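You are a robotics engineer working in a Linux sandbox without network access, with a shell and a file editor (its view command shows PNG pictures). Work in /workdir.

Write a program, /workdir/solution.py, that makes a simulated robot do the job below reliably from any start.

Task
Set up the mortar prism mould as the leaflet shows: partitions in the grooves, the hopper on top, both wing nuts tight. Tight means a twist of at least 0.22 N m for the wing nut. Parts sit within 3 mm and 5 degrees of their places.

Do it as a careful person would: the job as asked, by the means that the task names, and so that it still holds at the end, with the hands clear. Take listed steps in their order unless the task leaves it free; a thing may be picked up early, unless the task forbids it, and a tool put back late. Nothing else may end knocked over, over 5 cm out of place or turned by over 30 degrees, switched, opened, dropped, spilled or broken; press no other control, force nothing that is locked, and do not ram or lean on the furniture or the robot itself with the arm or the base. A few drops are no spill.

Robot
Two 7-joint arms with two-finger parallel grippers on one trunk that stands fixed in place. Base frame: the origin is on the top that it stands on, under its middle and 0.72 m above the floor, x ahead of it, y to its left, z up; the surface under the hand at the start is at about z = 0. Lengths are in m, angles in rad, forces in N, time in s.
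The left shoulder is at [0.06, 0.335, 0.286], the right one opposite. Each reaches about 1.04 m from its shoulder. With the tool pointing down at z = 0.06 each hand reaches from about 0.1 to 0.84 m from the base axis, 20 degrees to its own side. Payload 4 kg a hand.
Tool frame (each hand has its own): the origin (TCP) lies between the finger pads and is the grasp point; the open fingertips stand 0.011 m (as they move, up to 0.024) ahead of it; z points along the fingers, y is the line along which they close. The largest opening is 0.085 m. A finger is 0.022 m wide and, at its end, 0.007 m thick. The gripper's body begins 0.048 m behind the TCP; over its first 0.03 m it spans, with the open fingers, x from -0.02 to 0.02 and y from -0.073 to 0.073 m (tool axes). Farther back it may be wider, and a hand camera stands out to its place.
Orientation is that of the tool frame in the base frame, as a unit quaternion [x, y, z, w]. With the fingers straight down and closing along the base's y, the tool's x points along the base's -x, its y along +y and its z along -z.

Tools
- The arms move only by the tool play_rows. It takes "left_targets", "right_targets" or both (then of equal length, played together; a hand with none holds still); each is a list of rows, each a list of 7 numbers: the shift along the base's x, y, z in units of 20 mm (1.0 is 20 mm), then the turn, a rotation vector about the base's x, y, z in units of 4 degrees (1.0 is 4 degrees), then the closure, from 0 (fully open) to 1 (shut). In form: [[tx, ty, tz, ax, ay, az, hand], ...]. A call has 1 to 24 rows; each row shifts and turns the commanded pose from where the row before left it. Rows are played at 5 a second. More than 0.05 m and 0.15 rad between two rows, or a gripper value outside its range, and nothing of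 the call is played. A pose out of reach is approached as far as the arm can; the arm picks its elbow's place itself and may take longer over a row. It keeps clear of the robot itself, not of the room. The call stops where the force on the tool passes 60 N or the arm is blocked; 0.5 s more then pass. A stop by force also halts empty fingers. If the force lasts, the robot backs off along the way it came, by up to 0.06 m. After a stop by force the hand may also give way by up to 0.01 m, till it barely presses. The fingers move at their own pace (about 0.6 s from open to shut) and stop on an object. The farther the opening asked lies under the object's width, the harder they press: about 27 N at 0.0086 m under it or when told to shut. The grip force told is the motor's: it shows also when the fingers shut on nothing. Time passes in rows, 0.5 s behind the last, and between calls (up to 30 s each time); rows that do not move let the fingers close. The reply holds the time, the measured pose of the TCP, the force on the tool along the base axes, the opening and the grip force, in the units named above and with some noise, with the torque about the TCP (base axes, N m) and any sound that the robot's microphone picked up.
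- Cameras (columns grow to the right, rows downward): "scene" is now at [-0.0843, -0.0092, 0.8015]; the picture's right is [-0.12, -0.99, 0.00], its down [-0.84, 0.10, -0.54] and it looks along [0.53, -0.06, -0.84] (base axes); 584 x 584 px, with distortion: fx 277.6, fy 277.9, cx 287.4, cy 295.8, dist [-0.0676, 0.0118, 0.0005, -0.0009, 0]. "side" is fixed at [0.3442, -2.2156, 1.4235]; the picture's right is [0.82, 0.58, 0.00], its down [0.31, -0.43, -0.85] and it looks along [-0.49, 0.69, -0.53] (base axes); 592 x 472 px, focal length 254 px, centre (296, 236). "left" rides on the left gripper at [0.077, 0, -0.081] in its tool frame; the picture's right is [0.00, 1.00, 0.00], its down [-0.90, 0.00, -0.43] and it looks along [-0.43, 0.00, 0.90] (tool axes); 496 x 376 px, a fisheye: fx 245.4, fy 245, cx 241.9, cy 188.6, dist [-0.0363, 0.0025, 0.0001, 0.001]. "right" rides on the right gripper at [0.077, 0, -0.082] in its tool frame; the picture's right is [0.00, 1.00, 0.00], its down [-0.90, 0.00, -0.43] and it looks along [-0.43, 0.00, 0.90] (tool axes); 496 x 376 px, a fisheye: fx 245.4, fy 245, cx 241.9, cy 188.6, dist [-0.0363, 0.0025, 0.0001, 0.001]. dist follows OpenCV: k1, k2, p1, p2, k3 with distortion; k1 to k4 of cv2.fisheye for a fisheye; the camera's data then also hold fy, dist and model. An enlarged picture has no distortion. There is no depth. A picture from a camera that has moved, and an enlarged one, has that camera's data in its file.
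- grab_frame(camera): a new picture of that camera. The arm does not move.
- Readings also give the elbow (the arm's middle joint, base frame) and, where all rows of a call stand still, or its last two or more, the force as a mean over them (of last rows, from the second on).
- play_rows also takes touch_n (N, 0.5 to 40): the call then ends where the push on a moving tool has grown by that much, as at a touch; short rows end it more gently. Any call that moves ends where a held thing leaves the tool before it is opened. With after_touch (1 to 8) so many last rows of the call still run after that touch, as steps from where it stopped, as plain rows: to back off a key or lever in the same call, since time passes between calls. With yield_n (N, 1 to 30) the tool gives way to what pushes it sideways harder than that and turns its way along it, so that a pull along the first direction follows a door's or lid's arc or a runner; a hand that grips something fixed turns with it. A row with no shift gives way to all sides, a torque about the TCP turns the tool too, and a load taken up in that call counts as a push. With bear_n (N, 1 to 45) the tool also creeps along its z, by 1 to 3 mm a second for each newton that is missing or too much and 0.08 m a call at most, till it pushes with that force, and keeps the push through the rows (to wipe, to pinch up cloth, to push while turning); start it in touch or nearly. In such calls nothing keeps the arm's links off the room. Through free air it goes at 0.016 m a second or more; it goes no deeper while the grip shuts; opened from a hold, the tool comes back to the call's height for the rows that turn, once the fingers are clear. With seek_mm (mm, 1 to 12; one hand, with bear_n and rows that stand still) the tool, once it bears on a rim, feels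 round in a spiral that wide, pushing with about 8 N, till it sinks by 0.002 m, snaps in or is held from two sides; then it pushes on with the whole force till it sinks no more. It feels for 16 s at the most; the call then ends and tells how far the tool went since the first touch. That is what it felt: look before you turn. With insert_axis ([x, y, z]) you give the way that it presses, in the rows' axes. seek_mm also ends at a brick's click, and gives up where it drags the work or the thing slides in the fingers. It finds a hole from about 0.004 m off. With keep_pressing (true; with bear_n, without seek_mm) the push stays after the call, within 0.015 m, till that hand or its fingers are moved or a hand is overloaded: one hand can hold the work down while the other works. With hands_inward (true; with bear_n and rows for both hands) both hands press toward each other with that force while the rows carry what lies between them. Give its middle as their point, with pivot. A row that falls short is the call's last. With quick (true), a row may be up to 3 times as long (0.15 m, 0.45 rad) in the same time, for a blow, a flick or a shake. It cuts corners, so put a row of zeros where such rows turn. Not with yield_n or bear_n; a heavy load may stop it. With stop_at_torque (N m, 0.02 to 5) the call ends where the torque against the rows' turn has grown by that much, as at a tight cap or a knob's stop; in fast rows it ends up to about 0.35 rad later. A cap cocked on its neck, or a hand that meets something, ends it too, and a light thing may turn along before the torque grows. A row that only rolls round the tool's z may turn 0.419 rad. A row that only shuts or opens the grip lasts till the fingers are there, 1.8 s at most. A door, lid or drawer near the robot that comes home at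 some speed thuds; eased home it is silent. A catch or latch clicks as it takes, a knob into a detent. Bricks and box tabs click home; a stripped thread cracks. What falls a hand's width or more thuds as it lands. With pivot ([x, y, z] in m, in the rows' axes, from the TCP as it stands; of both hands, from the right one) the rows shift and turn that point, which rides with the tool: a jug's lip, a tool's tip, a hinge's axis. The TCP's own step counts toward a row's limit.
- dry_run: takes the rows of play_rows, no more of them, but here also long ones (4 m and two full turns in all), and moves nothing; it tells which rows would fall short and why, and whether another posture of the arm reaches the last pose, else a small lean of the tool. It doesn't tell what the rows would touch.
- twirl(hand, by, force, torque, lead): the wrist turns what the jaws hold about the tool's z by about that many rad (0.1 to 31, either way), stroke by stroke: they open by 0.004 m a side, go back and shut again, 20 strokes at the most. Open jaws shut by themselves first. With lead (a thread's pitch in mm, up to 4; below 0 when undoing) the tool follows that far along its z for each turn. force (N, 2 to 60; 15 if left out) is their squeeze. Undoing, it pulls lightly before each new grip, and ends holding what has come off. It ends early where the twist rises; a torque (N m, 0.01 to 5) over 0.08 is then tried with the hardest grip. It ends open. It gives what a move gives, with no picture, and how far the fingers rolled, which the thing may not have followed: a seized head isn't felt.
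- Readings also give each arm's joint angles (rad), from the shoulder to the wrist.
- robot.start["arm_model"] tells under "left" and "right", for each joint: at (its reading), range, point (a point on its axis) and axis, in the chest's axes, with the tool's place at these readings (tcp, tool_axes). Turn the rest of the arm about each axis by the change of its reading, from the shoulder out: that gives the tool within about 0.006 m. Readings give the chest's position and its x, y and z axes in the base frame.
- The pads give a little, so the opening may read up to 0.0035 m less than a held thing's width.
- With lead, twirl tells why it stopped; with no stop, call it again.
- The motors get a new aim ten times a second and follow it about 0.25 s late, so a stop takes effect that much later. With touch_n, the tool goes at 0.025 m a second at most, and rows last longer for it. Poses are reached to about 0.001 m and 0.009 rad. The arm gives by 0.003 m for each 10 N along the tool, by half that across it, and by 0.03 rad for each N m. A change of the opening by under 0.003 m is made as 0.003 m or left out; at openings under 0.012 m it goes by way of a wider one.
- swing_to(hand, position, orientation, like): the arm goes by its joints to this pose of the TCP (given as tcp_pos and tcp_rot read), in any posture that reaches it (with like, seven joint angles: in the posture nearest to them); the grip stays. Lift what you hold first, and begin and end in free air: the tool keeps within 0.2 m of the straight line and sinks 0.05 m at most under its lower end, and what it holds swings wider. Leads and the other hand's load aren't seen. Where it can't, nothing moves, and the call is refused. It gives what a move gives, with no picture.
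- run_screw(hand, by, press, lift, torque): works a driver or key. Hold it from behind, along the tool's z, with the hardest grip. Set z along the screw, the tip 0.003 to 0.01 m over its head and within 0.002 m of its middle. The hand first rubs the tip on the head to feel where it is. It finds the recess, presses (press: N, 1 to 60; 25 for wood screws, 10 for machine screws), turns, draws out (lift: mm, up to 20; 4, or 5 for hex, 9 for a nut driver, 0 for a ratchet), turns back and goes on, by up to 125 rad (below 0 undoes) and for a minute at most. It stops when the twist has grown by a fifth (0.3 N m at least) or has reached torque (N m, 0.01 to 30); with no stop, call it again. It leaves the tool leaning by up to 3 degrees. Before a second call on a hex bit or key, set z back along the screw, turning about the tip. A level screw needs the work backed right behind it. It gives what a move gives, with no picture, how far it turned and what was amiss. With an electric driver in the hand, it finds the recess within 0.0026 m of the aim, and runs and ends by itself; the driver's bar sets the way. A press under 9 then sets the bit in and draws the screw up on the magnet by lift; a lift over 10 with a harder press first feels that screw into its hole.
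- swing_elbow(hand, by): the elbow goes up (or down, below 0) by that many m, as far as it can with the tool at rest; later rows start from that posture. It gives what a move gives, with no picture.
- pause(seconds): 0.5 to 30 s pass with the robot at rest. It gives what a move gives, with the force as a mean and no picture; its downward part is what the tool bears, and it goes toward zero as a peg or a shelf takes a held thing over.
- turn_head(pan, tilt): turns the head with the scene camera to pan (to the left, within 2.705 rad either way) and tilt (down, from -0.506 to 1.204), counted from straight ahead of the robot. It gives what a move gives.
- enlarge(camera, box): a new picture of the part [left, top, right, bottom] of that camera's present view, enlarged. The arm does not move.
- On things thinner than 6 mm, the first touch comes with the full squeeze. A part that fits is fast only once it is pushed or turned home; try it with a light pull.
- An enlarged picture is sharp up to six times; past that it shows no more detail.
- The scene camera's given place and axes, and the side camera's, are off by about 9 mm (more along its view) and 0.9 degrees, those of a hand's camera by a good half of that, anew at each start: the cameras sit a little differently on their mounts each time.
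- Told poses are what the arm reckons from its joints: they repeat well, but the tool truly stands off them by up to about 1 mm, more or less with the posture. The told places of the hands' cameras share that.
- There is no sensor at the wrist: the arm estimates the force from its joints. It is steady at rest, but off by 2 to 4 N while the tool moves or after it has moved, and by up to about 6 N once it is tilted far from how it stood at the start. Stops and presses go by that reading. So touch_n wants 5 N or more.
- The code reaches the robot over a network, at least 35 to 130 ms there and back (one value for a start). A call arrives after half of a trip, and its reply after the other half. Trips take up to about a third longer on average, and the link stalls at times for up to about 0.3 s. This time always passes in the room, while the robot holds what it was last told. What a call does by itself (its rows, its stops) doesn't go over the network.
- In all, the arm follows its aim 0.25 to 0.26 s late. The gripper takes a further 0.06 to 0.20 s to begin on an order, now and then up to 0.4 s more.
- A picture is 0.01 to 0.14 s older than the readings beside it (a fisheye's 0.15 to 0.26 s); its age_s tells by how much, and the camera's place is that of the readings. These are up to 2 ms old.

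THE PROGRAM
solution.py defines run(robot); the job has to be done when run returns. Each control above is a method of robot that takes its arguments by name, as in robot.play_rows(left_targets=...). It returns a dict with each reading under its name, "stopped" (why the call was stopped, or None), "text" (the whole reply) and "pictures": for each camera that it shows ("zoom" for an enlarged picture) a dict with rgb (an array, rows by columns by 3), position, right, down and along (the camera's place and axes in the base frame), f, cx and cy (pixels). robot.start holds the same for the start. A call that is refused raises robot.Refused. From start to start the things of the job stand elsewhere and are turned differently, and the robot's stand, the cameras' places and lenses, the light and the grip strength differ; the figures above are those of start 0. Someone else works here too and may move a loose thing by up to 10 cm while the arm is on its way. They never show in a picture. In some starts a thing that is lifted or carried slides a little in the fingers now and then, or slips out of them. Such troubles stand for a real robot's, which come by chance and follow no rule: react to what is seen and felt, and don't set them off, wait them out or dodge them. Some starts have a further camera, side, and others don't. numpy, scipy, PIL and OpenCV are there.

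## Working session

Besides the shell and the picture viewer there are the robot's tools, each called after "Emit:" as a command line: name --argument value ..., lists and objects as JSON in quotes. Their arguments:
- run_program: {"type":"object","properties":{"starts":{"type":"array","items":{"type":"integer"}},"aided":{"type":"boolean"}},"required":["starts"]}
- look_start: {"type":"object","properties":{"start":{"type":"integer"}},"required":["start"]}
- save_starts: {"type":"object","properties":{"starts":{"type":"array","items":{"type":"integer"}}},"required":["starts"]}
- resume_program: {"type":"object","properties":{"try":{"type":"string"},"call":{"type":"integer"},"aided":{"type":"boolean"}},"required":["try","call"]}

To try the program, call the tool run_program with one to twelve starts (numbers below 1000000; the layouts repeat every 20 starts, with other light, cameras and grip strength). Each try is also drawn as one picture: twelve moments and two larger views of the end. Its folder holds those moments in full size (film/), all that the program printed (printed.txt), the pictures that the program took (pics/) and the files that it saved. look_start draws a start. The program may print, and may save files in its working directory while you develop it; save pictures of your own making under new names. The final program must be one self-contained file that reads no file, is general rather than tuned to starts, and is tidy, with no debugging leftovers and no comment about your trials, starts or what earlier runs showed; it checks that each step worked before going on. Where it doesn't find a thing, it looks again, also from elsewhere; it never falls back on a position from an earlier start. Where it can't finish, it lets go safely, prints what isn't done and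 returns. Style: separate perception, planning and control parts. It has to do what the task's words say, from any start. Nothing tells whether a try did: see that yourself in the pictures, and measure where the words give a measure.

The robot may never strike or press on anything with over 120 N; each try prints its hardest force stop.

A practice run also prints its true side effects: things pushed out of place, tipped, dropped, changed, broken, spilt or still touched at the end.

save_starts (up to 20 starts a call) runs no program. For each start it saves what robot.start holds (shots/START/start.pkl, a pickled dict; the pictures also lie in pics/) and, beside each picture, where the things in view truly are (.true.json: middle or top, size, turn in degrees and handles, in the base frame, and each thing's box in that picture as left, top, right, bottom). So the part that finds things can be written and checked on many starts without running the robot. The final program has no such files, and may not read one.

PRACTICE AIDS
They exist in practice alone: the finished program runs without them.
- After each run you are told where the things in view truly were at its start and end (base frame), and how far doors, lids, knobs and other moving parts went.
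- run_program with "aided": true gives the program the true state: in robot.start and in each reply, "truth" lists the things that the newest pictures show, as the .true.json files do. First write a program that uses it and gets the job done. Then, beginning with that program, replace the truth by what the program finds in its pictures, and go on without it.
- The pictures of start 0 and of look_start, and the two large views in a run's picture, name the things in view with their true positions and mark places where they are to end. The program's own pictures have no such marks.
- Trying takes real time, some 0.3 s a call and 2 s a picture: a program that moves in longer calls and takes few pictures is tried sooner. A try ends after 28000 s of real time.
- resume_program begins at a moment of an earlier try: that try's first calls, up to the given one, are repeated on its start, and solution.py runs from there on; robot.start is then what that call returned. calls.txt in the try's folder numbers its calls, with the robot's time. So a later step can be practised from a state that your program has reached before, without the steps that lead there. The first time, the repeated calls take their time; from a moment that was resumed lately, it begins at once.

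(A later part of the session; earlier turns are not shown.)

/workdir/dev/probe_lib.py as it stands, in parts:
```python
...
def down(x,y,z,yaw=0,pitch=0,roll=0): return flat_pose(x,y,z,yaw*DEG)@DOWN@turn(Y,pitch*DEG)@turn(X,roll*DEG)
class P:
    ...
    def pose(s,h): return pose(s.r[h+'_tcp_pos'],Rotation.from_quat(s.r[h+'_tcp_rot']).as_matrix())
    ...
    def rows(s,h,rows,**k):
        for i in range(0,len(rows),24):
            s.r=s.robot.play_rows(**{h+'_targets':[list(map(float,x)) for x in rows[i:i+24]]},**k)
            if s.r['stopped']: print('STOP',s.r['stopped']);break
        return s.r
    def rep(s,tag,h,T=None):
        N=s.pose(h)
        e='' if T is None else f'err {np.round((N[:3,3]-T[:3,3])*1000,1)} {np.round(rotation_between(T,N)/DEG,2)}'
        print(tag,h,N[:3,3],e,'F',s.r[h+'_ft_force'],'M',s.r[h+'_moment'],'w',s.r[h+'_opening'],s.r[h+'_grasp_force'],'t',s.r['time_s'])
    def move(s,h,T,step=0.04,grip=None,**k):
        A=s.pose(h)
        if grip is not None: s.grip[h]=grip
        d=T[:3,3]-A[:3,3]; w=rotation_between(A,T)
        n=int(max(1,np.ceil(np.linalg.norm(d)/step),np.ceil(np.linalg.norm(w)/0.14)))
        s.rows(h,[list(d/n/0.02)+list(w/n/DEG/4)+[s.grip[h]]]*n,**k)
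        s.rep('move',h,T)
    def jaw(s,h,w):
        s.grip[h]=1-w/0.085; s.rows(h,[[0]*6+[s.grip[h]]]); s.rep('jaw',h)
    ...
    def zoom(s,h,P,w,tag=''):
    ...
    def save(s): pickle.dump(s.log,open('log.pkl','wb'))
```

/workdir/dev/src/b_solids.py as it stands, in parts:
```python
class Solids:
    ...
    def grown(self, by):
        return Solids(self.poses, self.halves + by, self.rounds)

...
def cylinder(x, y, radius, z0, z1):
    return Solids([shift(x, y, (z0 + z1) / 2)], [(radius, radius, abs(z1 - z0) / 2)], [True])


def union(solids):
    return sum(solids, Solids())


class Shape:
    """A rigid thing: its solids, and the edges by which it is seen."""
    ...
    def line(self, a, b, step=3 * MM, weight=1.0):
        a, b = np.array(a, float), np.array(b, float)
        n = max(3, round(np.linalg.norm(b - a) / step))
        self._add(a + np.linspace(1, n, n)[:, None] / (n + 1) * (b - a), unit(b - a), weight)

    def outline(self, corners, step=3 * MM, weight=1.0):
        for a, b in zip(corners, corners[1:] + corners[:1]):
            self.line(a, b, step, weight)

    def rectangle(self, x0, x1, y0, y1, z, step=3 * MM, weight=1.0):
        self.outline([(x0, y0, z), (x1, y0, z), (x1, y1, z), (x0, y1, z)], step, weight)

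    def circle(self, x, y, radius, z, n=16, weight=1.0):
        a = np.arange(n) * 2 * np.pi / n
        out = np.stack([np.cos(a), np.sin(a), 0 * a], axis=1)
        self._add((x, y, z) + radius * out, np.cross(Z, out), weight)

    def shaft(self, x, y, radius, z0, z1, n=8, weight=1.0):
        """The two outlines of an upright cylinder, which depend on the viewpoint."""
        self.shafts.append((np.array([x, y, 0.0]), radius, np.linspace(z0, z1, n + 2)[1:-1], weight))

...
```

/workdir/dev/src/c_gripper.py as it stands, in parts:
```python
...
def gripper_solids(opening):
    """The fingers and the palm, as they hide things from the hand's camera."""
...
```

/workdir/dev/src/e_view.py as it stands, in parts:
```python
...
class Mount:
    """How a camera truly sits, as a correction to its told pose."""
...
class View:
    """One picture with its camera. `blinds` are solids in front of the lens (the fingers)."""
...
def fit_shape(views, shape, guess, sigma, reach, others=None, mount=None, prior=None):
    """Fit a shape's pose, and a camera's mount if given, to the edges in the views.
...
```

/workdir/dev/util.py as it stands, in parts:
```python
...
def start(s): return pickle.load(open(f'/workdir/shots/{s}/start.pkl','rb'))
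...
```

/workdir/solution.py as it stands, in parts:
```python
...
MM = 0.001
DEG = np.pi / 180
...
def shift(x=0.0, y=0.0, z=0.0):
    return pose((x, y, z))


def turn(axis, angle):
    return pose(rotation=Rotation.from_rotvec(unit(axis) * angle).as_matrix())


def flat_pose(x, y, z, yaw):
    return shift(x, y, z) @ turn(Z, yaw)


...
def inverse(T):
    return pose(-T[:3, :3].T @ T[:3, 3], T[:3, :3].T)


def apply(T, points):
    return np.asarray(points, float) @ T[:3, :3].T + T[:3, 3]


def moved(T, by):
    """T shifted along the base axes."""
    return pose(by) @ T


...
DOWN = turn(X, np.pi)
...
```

View /workdir/pics/z.png

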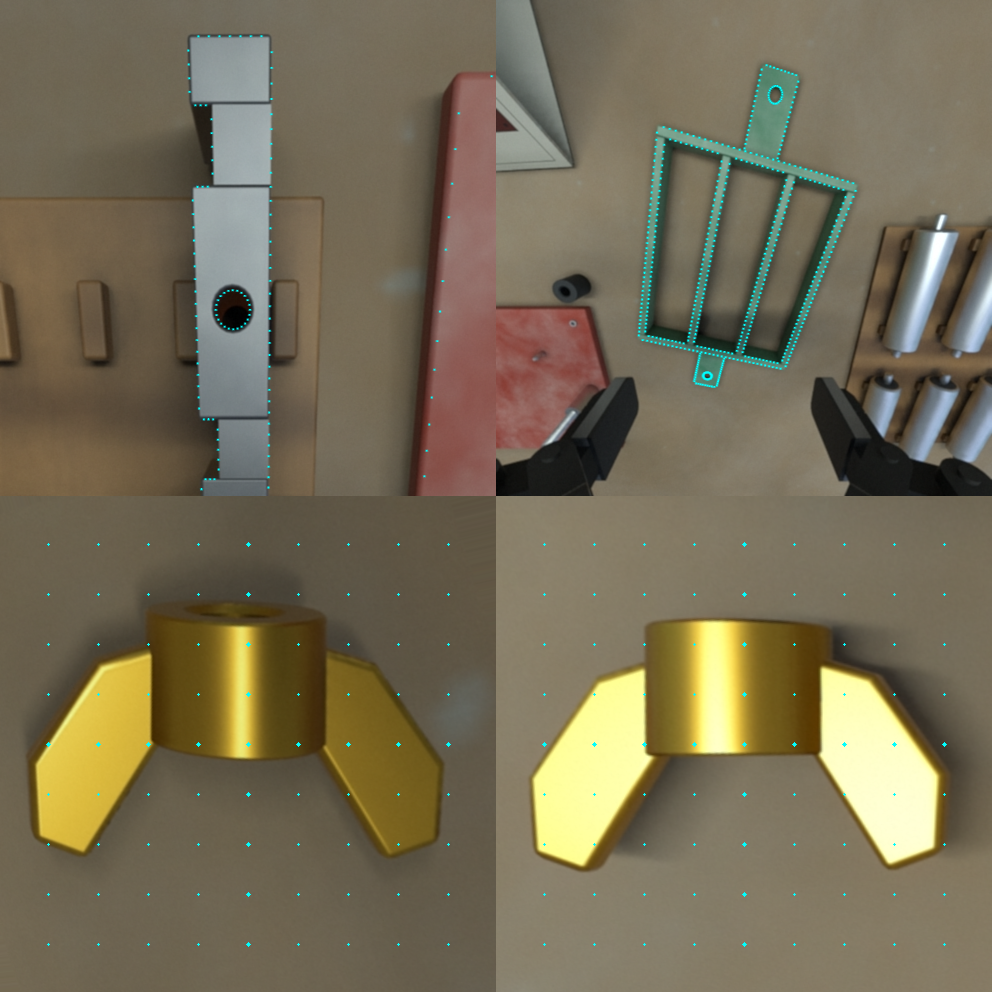

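```bash
cd /workdir/dev; cat > src/d_parts.py <<'E'


# ======================================================================
# The parts of the kit
# ======================================================================

BASE_HALF, BASE_TOP = (0.099, 0.144), 0.014
PIN_X, PIN_Y, PIN_TOP = 0.050, 0.087, 0.0263
STUD_Y, STUD_TOP, COLLAR_TOP = 0.128, 0.095, 0.0512
PLATE_HEIGHT = 0.040
GROOVES, GROOVE_WIDTH, GROOVE_DEPTH = (-0.075, -0.025, 0.025, 0.075), 0.0114, 0.0036
HOPPER_HEIGHT, EAR_THICKNESS = 0.028, 0.006
SLEEVE_HEIGHT, SLEEVE_RADIUS = 0.026, 0.011
HUB_HEIGHT, HUB_RADIUS, NUT_HEIGHT, NUT_SPAN = 0.013, 0.009, 0.025, 0.042
WING = [(0.009, 0.003), (0.0138, 0.0043), (0.021, 0.015), (0.0205, 0.023), (0.0155, 0.025), (0.009, 0.0135)]


def base_shape():
    """The base plate. Origin: on the table under its middle; the studs lie along y."""
    hx, hy = BASE_HALF
    shape = Shape(box(-hx, hx, -hy, hy, 0, BASE_TOP - 0.6 * MM))
    shape.rectangle(-hx + 0.3 * MM, hx - 0.3 * MM, -hy + 0.4 * MM, hy - 0.4 * MM, BASE_TOP - MM, 5 * MM, 0.4)
    for b in (-1, 1):
        y = b * STUD_Y
        shape.solids += cylinder(0, y, 0.008, 0, COLLAR_TOP) + cylinder(0, y, 0.004, 0, STUD_TOP - MM)
        shape.circle(0, y, 0.0031, STUD_TOP, 12)
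        shape.circle(0, y, 0.008, COLLAR_TOP, 24)
        shape.shaft(0, y, 0.004, COLLAR_TOP, STUD_TOP, 12)
        shape.shaft(0, y, 0.008, BASE_TOP, COLLAR_TOP, 6, 0.5)
        for a in (-1, 1):
            shape.solids += cylinder(a * PIN_X, b * PIN_Y, 0.003, 0, PIN_TOP - 2 * MM)
            shape.circle(a * PIN_X, b * PIN_Y, 0.0017, PIN_TOP, 12)
            shape.circle(a * 0.085, b * 0.130, 0.00335, BASE_TOP + 0.5 * MM, 16)
            shape.circle(a * 0.085, b * 0.130, 0.0016, BASE_TOP + 0.5 * MM, 8)
    return shape


def plate_shape(length, thickness, grooved):
    """A plate. Origin: its middle; x runs along it, z up, and any grooves face +y."""
    hx, hy, hz = length / 2, thickness / 2, PLATE_HEIGHT / 2
    corners = [(-hx, hy), (-hx, -hy), (hx, -hy), (hx, hy)]
    solids = box(-hx, hx, -hy, hy - grooved * GROOVE_DEPTH, -hz, hz)
    if grooved:
        for x in GROOVES[::-1]:
            a, b = x + GROOVE_WIDTH / 2, x - GROOVE_WIDTH / 2
            solids += box(corners[-1][0], a, 0, hy, -hz, hz)
            corners += [(a, hy), (a, hy - GROOVE_DEPTH), (b, hy - GROOVE_DEPTH), (b, hy)]
        solids += box(corners[-1][0], -hx, 0, hy, -hz, hz)
    shape = Shape(solids)
    for z in (-hz, hz):
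        shape.outline([(x, y, z) for x, y in corners], 2.5 * MM)
        for x in (-PIN_X, PIN_X) if grooved else ():
            shape.circle(x, 0, 0.0034, z, 20)
    for x, y in corners:
        shape.line((x, y, -hz), (x, y, hz), 5 * MM, 0.6)
    shape.half = np.array([hx, hy, hz])
    return shape


def hopper_shape():
    """The hopper. Origin: the middle of its underside; the ears lie along x."""
    top, ear = HOPPER_HEIGHT, EAR_THICKNESS
    shape = Shape(union(box(a * 0.080, a * 0.086, -0.076, 0.076, 0, top)
                        + box(-0.086, 0.086, a * 0.070, a * 0.076, 0, top)
                        + box(-0.086, 0.086, a * 0.022, a * 0.028, 0, top)
                        + box(a * 0.086, a * 0.142, -0.014, 0.014, 0, ear) for a in (-1, 1)))
    shape.rectangle(-0.086, 0.086, -0.076, 0.076, top - 0.3 * MM, 5 * MM)
    for y0, y1 in ((-0.070, -0.028), (-0.022, 0.022), (0.028, 0.070)):
        shape.rectangle(-0.080, 0.080, y0, y1, top - 0.3 * MM, 5 * MM)
    for a in (-1, 1):
        for b in (-1, 1):
            shape.line((a * 0.086, b * 0.0138, ear), (a * 0.142, b * 0.0138, ear))
        shape.line((a * 0.1418, -0.014, ear), (a * 0.1418, 0.014, ear))
        shape.circle(a * STUD_Y, 0, 0.005, ear, 20)
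    return shape


def sleeve_shape():
    """A sleeve. Origin: its middle; z is its axis."""
    half = SLEEVE_HEIGHT / 2
    shape = Shape(cylinder(0, 0, SLEEVE_RADIUS, -half, half))
    for z in (-half, half):
        shape.circle(0, 0, SLEEVE_RADIUS - 0.1 * MM, z, 40)
        shape.circle(0, 0, 0.0056, z, 20, 0.5)
    shape.shaft(0, 0, SLEEVE_RADIUS, -half, half, 10)
    return shape


def nut_shape():
    """A wing nut. Origin: the middle of its underside; z is its axis, the wings lie along x."""
    wing = (box(-0.0035, 0.0035, -0.0022, 0.0022, -0.0095, 0.0095).at(shift(0.0145, 0, 0.014) @ turn(Y, 0.54))
            + box(0.016, 0.0205, -0.0022, 0.0022, 0.015, 0.023))
    shape = Shape(cylinder(0, 0, HUB_RADIUS, 0, HUB_HEIGHT) + wing + wing.at(turn(Z, np.pi)))
    for z in (0, HUB_HEIGHT):
        shape.circle(0, 0, HUB_RADIUS - 0.1 * MM, z, 32)
        shape.circle(0, 0, 0.005, z, 20, 0.7)
    shape.shaft(0, 0, HUB_RADIUS, 0, HUB_HEIGHT, 6)
    for a, y in itertools.product((-1, 1), (-0.0017, 0.0017)):
        for (x0, z0), (x1, z1) in zip(WING, WING[1:]):
            shape.line((a * x0, y, z0), (a * x1, y, z1), 1.5 * MM, 0.7)
    return shape


BASE = base_shape()
SHAPES = {"end plate": plate_shape(0.180, 0.014, True), "partition": plate_shape(0.166, 0.010, False),
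          "hopper": hopper_shape(), "sleeve": sleeve_shape(), "wing nut": nut_shape()}
E
python3 - <<'E'
import pickle,numpy as np
d=pickle.load(open('/workdir/shots/0/start.pkl','rb'))
T,e=pickle.load(open('/workdir/dev/cal1.pkl','rb'))
open('/workdir/dev/probe0.py','w').write(f"ARM={d['arm_model']!r}\nMERR=np.array({e.tolist()})\nTB=np.array({T.tolist()})\n"+'''
M=Mount(); M.error=MERR
def look(s,h,P,w,tag=''):
    s.zoom(h,P,w,tag); l=s.log[-1]
    return View(l['pic'],M,gripper_solids(l['w']).grown(0.0015).at(l['pose']))
def six(T): return np.r_[T[:3,3]*1000,Rotation.from_matrix(T[:3,:3]).as_rotvec()/DEG].round(2)
def fine(s,h,T):
    s.move(h,T); s.move(h,T)
def still(s,h,n=2,**k):
    s.rows(h,[[0]*6+[s.grip[h]]]*n,**k); s.rep('still',h)
def text(s): print('   |',' | '.join(l for l in s.r['text'].split('\\n') if not l.startswith(('left_','right_','chest','head','time_s'))))
''')
E
cat > p2.py <<'E'
def run(robot):
    s=P(robot); h='right'
    s.move(h,down(0.45,-0.25,0.25,-100))
    s.move(h,down(0.47,-0.38,0.15,-14))
    Th=flat_pose(.4728,-.3869,0,-13.74*DEG)
    G=Th@shift(0,0,0.028)@DOWN
    s.jaw(h,0.072); s.move(h,moved(G,(0,0,.05)))
    still(s,h); still(s,h)
    for i in range(3): s.rows(h,[[0.01,0,0,0,0,0,s.grip[h]]]); s.rep('0.2mm',h)
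    for i in range(3): s.rows(h,[[0,-0.025,0,0,0,0.05,s.grip[h]]]); s.rep('0.5mm',h,G)
    fine(s,h,moved(G,(0,0,.05)))
    s.move(h,G,touch_n=10); s.jaw(h,0.0); I=inverse(s.pose(h))@Th
    s.move(h,moved(G,(0,0,.14))); still(s,h,3)
    P_=TB@shift(0,0,0.105)@turn(Z,-90*DEG)
    s.move(h,moved(P_@inverse(I),(0,0,.03))); fine(s,h,P_@inverse(I)); still(s,h)
    v=look(s,h,apply(P_,(0.05,0,0.02)),280,'hop held')
    f=fit_shape([v],SHAPES['hopper'],s.pose(h)@I,[.002]*3+[.02]*3,0.002); print('inhand',six(inverse(s.pose(h)@I)@f.pose),f.support,f.sigma*1000)
    b=fit_shape([v],BASE,TB,[.002,.002,.001,.002,.002,.01],0.002,SHAPES['hopper'].solids.at(f.pose)); print('base',six(inverse(TB)@b.pose),b.support,b.sigma*1000)
    s.move(h,moved(P_@inverse(I),(0,0,-0.06)),touch_n=8); text(s); still(s,h)
    s.jaw(h,0.07); s.move(h,moved(s.pose(h),(0,0,.08)))
    # sleeve
    Ts=flat_pose(.4566,-.1113,.013,-90*DEG); G=Ts@shift(0,0,0.015)@DOWN
    s.jaw(h,0.045); s.move(h,moved(G,(0,0,.1)));  fine(s,h,moved(G,(0,0,.04)))
    v=look(s,h,Ts[:3,3],90,'sleeve'); f=fit_shape([v],SHAPES['sleeve'],Ts,[.002,.002,1e-5,1e-5,1e-5,1e-5],0.002); print('sleeve',six(f.pose),f.support)
    s.move(h,G,touch_n=10); s.jaw(h,0.0); I=inverse(s.pose(h))@Ts
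    s.move(h,moved(G,(0,0,.12)))
    P_=TB@shift(0,-STUD_Y,STUD_TOP+0.013+0.01)@turn(Z,-90*DEG)
    s.move(h,moved(P_@inverse(I),(0,0,.02))); fine(s,h,P_@inverse(I)); still(s,h)
    v=look(s,h,apply(P_,(0,0,-0.01)),110,'sleeve held')
    f=fit_shape([v],SHAPES['sleeve'],s.pose(h)@I,[.002]*3+[.02]*3,0.002); print('inhand',six(inverse(s.pose(h)@I)@f.pose),f.support,f.sigma*1000)
    s.move(h,moved(P_@inverse(I),(0,0,-0.052)),touch_n=8); text(s); still(s,h)
    s.jaw(h,0.04); s.move(h,moved(s.pose(h),(0,0,.08)))
    # nut
    Tn=flat_pose(.477,-.035,.009,162*DEG)@turn(X,90*DEG)@shift(0,0,-.0125)
    s.jaw(h,0.06); s.move(h,down(0.46,-0.035,0.15,-20)); s.move(h,down(0.43,-0.035,0.07,-20)); still(s,h)
    v=look(s,h,apply(Tn,(0,0,.0125)),90,'nut'); f=fit_shape([v],SHAPES['wing nut'],Tn,[.002,1e-5,.002,1e-5,.03,1e-5],0.002); print('nut',six(f.pose),six(inverse(Tn)@f.pose),f.support); print(repr(f.pose))
    s.save()
E
cat src/[a-e]_*.py src/p_kin.py probe_lib.py probe0.py p2.py > ../solution.py
```

```text
(no output)
```

Emit:
run_program --starts '[0]'

```text
start 0: the program ran to its end; ended at 58 s after 49 calls; force stops 0; side effects: none; picture: runs/005_start0/film.png
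truly, at the start (base frame, m): partition plate middle [0.338, 0.318, 0.025], turned 0.0 degrees; partition plate middle [0.421, 0.373, 0.02], turned -10.0 degrees; partition plate middle [0.338, 0.23, 0.025], turned 0.0 degrees; partition plate middle [0.338, 0.186, 0.025], turned 0.0 degrees; grooved end plate middle [0.404, 0.274, 0.026], turned 91.0 degrees; grooved end plate middle [0.338, 0.098, 0.025], turned -90.0 degrees; filling hopper middle [0.473, -0.386, 0.014], turned -14.0 degrees; clamp sleeve middle [0.455, -0.232, 0.013], turned 68.0 degrees; clamp sleeve middle [0.456, -0.111, 0.013], turned 67.0 degrees; wing nut middle [0.477, -0.035, 0.009], turned 162.0 degrees; wing nut middle [0.502, -0.119, 0.009], turned 96.0 degrees; leaflet middle [0.64, -0.04, 0.133], turned -87.0 degrees
truly, at the end (base frame, m): partition plate middle [0.338, 0.318, 0.025], turned 0.0 degrees; partition plate middle [0.421, 0.373, 0.02], turned -10.0 degrees; partition plate middle [0.338, 0.23, 0.025], turned 0.0 degrees; partition plate middle [0.338, 0.186, 0.025], turned 0.0 degrees; grooved end plate middle [0.404, 0.274, 0.026], turned 91.0 degrees; grooved end plate middle [0.338, 0.098, 0.025], turned -90.0 degrees; filling hopper middle [0.473, -0.386, 0.014], turned -14.0 degrees; clamp sleeve middle [0.455, -0.232, 0.013], turned 68.0 degrees; clamp sleeve middle [0.456, -0.111, 0.013], turned 67.0 degrees; wing nut middle [0.477, -0.035, 0.009], turned 162.0 degrees; wing nut middle [0.502, -0.119, 0.009], turned 96.0 degrees; leaflet middle [0.64, -0.04, 0.133], turned -87.0 degrees; steel roller middle [0.295, -0.555, 0.021], turned -90.0 degrees; steel roller middle [0.451, -0.555, 0.021], turned -90.0 degrees
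  13.     -0.     -0.    -90.  ] 0.8914275795221329
move right [ 0.4554 -0.1141  0.0709] err [-1.2 -2.8 42.9] [-0.32  0.16 -1.13] F [-0.2, 0.7, -1.0] M [-0.04, -0.07, 0.18] w 0.0452 0.1 t 40.1
jaw right [ 0.4554 -0.1141  0.071 ]  F [-0.2, 0.8, -1.0] M [-0.04, -0.08, 0.2] w 0.0 21.9 t 41.3
move right [ 0.4555 -0.1112  0.1488] err [-1.1  0.1  0.8] [ 0.16 -0.   -0.32] F [0.8, 0.2, -1.1] M [-0.02, 0.06, -0.09] w 0.0 21.1 t 42.5
move right [ 0.3332 -0.2238  0.1945] err [ 1.2 -0.4 -1.5] [ 0.08 -0.41  0.37] F [1.0, 1.4, -1.1] M [-0.27, 0.26, 0.0] w 0.0 21.7 t 44.1
move right [ 0.332  -0.2229  0.1766] err [0.  0.5 0.6] [-0.24  0.41 -0.11] F [0.0, 0.7, -0.1] M [-0.18, -0.17, 0.18] w 0.0 22.4 t 44.9
move right [ 0.3321 -0.2229  0.1755] err [ 0.1  0.5 -0.5] [-0.24 -0.08  0.37] F [0.2, 1.5, 0.1] M [-0.34, -0.12, 0.19] w 0.0 21.7 t 45.7
still right [ 0.3321 -0.223   0.1756]  F [0.2, 1.5, 0.1] M [-0.34, -0.12, 0.18] w 0.0 22.0 t 46.7
  zoom 2 sleeve held [185, 145, 295, 255] 1055.5 256.7 194.7 real 0.94
inhand [-1.24  0.86  0.44  0.14  0.35 -0.  ] 0.10100610343189063 [ 0.8037  0.2895  1.7085 15.8953 15.061  20.    ]
move right [ 0.3318 -0.2234  0.1242] err [-0.2  0.   0.2] [ 0.24 -0.08  0.05] F [-0.2, 1.2, 1.2] M [-0.26, -0.04, -0.07] w 0.0 22.0 t 49.6
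   | right joints allow a turn about the tool's z of: [6.283, -0.349]
still right [ 0.3318 -0.2235  0.1244]  F [-0.1, 1.1, 1.1] M [-0.25, -0.03, -0.06] w 0.0 22.0 t 50.6
jaw right [ 0.3318 -0.2234  0.1244]  F [-0.2, 1.1, 1.2] M [-0.26, -0.02, -0.06] w 0.04 0.0 t 51.8
move right [ 0.3313 -0.2235  0.2048] err [-0.5 -0.1  0.4] [ 0.08 -0.08 -0.  ] F [0.0, 0.7, -1.6] M [-0.06, -0.07, 0.01] w 0.04 0.0 t 52.8
jaw right [ 0.3314 -0.2235  0.2045]  F [0.0, 0.8, -1.7] M [-0.12, -0.12, 0.08] w 0.06 0.1 t 54.0
move right [ 0.3628 -0.1771  0.1907] err [ -97.2 -142.1   40.7] [ -0.08   0.25 -53.9 ] F [0.1, -0.1, -0.6] M [0.02, -0.01, 0.16] w 0.06 0.1 t 55.3
move right [ 0.3622 -0.1752  0.1893] err [ -67.8 -140.2  119.3] [ -0.1    0.14 -53.49] F [0.2, -0.1, -0.6] M [0.06, -0.06, 0.1] w 0.06 0.2 t 56.4
still right [ 0.3621 -0.175   0.1893]  F [0.2, -0.1, -0.6] M [0.06, -0.07, 0.14] w 0.06 0.0 t 57.4
  zoom 3 nut [88, 178, 178, 268] 972.8 756.0 77.3 real 0.85
nut [474.01 -47.55   9.    19.11 117.27 117.27] [-1.04 -0.   -0.36 -0.   -0.51  0.  ] 0.7397960800371026
array([[-0.9483,  0.    ,  0.3174,  0.474 ],
       [ 0.3174, -0.    ,  0.9483, -0.0476],
       [ 0.    ,  1.    ,  0.    ,  0.009 ],
       [ 0.    ,  0.    ,  0.    ,  1.    ]])
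```

```bash
cd /workdir; cut -c1-210 runs/005_start0/printed.txt | head -48
```

```text
move right [ 0.4497 -0.2459  0.2522] err [-0.3  4.1  2.2] [ 0.13 -0.34 -2.75] F [0.8, 0.8, -0.3] M [-0.19, 0.04, 0.09] w 0.0852 0.0 t 3.0
move right [ 0.4485 -0.2454  0.2509] err [-21.5 134.6 100.9] [  0.22  -0.28 -88.34] F [1.1, 0.6, -0.7] M [-0.1, -0.03, 0.1] w 0.0852 0.0 t 3.9
jaw right [ 0.4485 -0.2454  0.2508]  F [1.0, 0.5, -0.7] M [-0.09, -0.04, 0.1] w 0.072 0.1 t 4.9
move right [ 0.4474 -0.2463  0.25  ] err [-25.4 140.6 172. ] [  0.22  -0.28 -88.03] F [1.2, 0.6, -0.6] M [-0.1, 0.02, 0.1] w 0.072 0.1 t 5.7
still right [ 0.4474 -0.2463  0.25  ]  F [1.2, 0.6, -0.6] M [-0.09, 0.02, 0.11] w 0.072 0.1 t 6.7
still right [ 0.4474 -0.2463  0.25  ]  F [1.2, 0.5, -0.6] M [-0.1, 0.04, 0.13] w 0.072 0.0 t 7.7
0.2mm right [ 0.4474 -0.2463  0.25  ]  F [1.3, 0.5, -0.7] M [-0.07, 0.03, 0.14] w 0.072 0.0 t 8.6
0.2mm right [ 0.4474 -0.2463  0.25  ]  F [1.2, 0.5, -0.6] M [-0.1, 0.01, 0.12] w 0.072 0.0 t 9.4
0.2mm right [ 0.4474 -0.2463  0.25  ]  F [1.2, 0.5, -0.7] M [-0.09, 0.0, 0.13] w 0.072 0.0 t 10.2
0.5mm right [ 0.4474 -0.2463  0.25  ] err [-25.4 140.6 222. ] [  0.22  -0.28 -88.03] F [1.1, 0.6, -0.7] M [-0.09, 0.01, 0.13] w 0.072 0.0 t 11.8
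0.5mm right [ 0.4474 -0.2463  0.25  ] err [-25.4 140.6 222. ] [  0.22  -0.28 -88.03] F [1.2, 0.6, -0.7] M [-0.08, 0.03, 0.11] w 0.072 0.0 t 12.7
0.5mm right [ 0.4474 -0.2463  0.25  ] err [-25.4 140.6 222. ] [  0.22  -0.28 -88.03] F [1.2, 0.5, -0.8] M [-0.09, 0.02, 0.15] w 0.072 0.1 t 13.7
move right [ 0.4462 -0.2462  0.249 ] err [-26.6 140.7 171. ] [  0.22  -0.28 -88.03] F [1.7, 0.4, 0.0] M [-0.13, 0.13, 0.01] w 0.072 0.0 t 15.2
move right [ 0.445  -0.2468  0.2482] err [-27.8 140.1 170.2] [  0.46  -0.44 -87.7 ] F [1.7, -0.3, -0.9] M [0.07, 0.23, -0.01] w 0.072 0.1 t 16.1
move right [ 0.4444 -0.2469  0.247 ] err [-28.4 140.  219. ] [  0.46  -0.44 -87.13] F [1.6, 0.1, -0.6] M [-0.03, 0.15, 0.14] w 0.072 0.1 t 16.9
jaw right [ 0.4444 -0.2469  0.2469]  F [1.5, 0.0, -0.7] M [0.0, 0.18, 0.11] w 0.0 20.9 t 18.3
move right [ 0.4438 -0.2479  0.2457] err [-29.  139.   77.7] [  0.46  -0.44 -87.13] F [1.3, 0.8, -1.1] M [-0.15, 0.1, 0.05] w 0.0 20.9 t 19.1
still right [ 0.4436 -0.2475  0.2457]  F [1.7, 0.7, -1.1] M [-0.1, 0.08, 0.08] w 0.0 20.8 t 20.4
move right [ 0.4628 -0.0309  0.3814] err [ 0.2  1.  -0.5] [-0.02  0.15  0.05] F [1.2, 0.1, -0.9] M [-0.03, 0.13, -0.03] w 0.0 20.8 t 23.0
move right [ 0.4623 -0.0322  0.3514] err [-0.3 -0.3 -0.5] [-0.02 -0.08  0.05] F [1.7, 0.1, -0.3] M [0.01, 0.27, 0.25] w 0.0 20.7 t 23.8
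move right [ 0.4632 -0.0325  0.3529] err [ 0.6 -0.6  1. ] [0.09 0.04 0.16] F [1.5, 0.1, -0.7] M [-0.04, 0.2, 0.26] w 0.0 20.9 t 24.6
still right [ 0.4632 -0.0325  0.3527]  F [1.4, 0.2, -0.7] M [-0.04, 0.21, 0.25] w 0.0 20.5 t 25.6
  zoom 0 hop held [21, 0, 301, 280] 180.3 386.4 386.4 real 1.04
inhand [-0.3   0.55 -1.42  0.07  0.46  0.  ] 0.15732281434000936 [ 0.3212  0.334   0.6765 12.3356 10.1148  3.139 ]
base [ 0.3   0.23  0.05  0.   -0.    0.1 ] 0.7703489172727542 [0.4496 0.4675 0.8336 1.9893 1.9912 3.0571]
move right [ 0.4622 -0.0318  0.2921] err [-0.4  0.1  0.2] [0.09 0.04 0.05] F [0.7, 0.6, -0.4] M [-0.12, 0.14, 0.03] w 0.0 21.2 t 28.9
   | right joints allow a turn about the tool's z of: [5.585, -1.222]
still right [ 0.4622 -0.0317  0.2919]  F [0.7, 0.6, -0.4] M [-0.12, 0.15, 0.04] w 0.0 21.0 t 29.9
jaw right [ 0.4622 -0.0316  0.2918]  F [0.4, 0.1, -0.1] M [0.03, 0.08, 0.11] w 0.0704 0.0 t 31.3
move right [ 0.4627 -0.0318  0.3725] err [ 0.5 -0.2  0.7] [0.11 0.   0.  ] F [0.2, 0.0, -0.1] M [0.06, 0.05, 0.01] w 0.0704 0.1 t 32.5
jaw right [ 0.4626 -0.0316  0.3722]  F [0.1, -0.1, 0.3] M [0.06, 0.04, 0.0] w 0.0452 0.0 t 33.7
move right [ 0.4567 -0.1101  0.1296] err [0.1 1.2 1.6] [ 0.49  0.16 -0.49] F [-0.2, 0.6, -0.7] M [-0.1, 0.06, -0.14] w 0.0452 0.0 t 36.9
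move right [ 0.4558 -0.1123  0.0947] err [-0.8 -1.  26.7] [-0.32  0.16 -0.65] F [-0.7, 1.4, -0.6] M [-0.15, -0.06, 0.03] w 0.0452 0.1 t 37.9
move right [ 0.4556 -0.1141  0.0865] err [-1.  -2.8 18.5] [-0.24  0.08 -0.65] F [-0.7, 0.9, -0.6] M [-0.1, -0.18, 0.12] w 0.0452 0.1 t 38.7
  zoom 1 sleeve [195, 151, 285, 241] 1314.0 258.6 206.1 real 0.8
sleeve [ 456.7  -111.14   13.     -0.     -0.    -90.  ] 0.8914275795221329
move right [ 0.4554 -0.1141  0.0709] err [-1.2 -2.8 42.9] [-0.32  0.16 -1.13] F [-0.2, 0.7, -1.0] M [-0.04, -0.07, 0.18] w 0.0452 0.1 t 40.1
jaw right [ 0.4554 -0.1141  0.071 ]  F [-0.2, 0.8, -1.0] M [-0.04, -0.08, 0.2] w 0.0 21.9 t 41.3
move right [ 0.4555 -0.1112  0.1488] err [-1.1  0.1  0.8] [ 0.16 -0.   -0.32] F [0.8, 0.2, -1.1] M [-0.02, 0.06, -0.09] w 0.0 21.1 t 42.5
move right [ 0.3332 -0.2238  0.1945] err [ 1.2 -0.4 -1.5] [ 0.08 -0.41  0.37] F [1.0, 1.4, -1.1] M [-0.27, 0.26, 0.0] w 0.0 21.7 t 44.1
move right [ 0.332  -0.2229  0.1766] err [0.  0.5 0.6] [-0.24  0.41 -0.11] F [0.0, 0.7, -0.1] M [-0.18, -0.17, 0.18] w 0.0 22.4 t 44.9
move right [ 0.3321 -0.2229  0.1755] err [ 0.1  0.5 -0.5] [-0.24 -0.08  0.37] F [0.2, 1.5, 0.1] M [-0.34, -0.12, 0.19] w 0.0 21.7 t 45.7
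still right [ 0.3321 -0.223   0.1756]  F [0.2, 1.5, 0.1] M [-0.34, -0.12, 0.18] w 0.0 22.0 t 46.7
  zoom 2 sleeve held [185, 145, 295, 255] 1055.5 256.7 194.7 real 0.94
inhand [-1.24  0.86  0.44  0.14  0.35 -0.  ] 0.10100610343189063 [ 0.8037  0.2895  1.7085 15.8953 15.061  20.    ]
move right [ 0.3318 -0.2234  0.1242] err [-0.2  0.   0.2] [ 0.24 -0.08  0.05] F [-0.2, 1.2, 1.2] M [-0.26, -0.04, -0.07] w 0.0 22.0 t 49.6
   | right joints allow a turn about the tool's z of: [6.283, -0.349]
still right [ 0.3318 -0.2235  0.1244]  F [-0.1, 1.1, 1.1] M [-0.25, -0.03, -0.06] w 0.0 22.0 t 50.6
```

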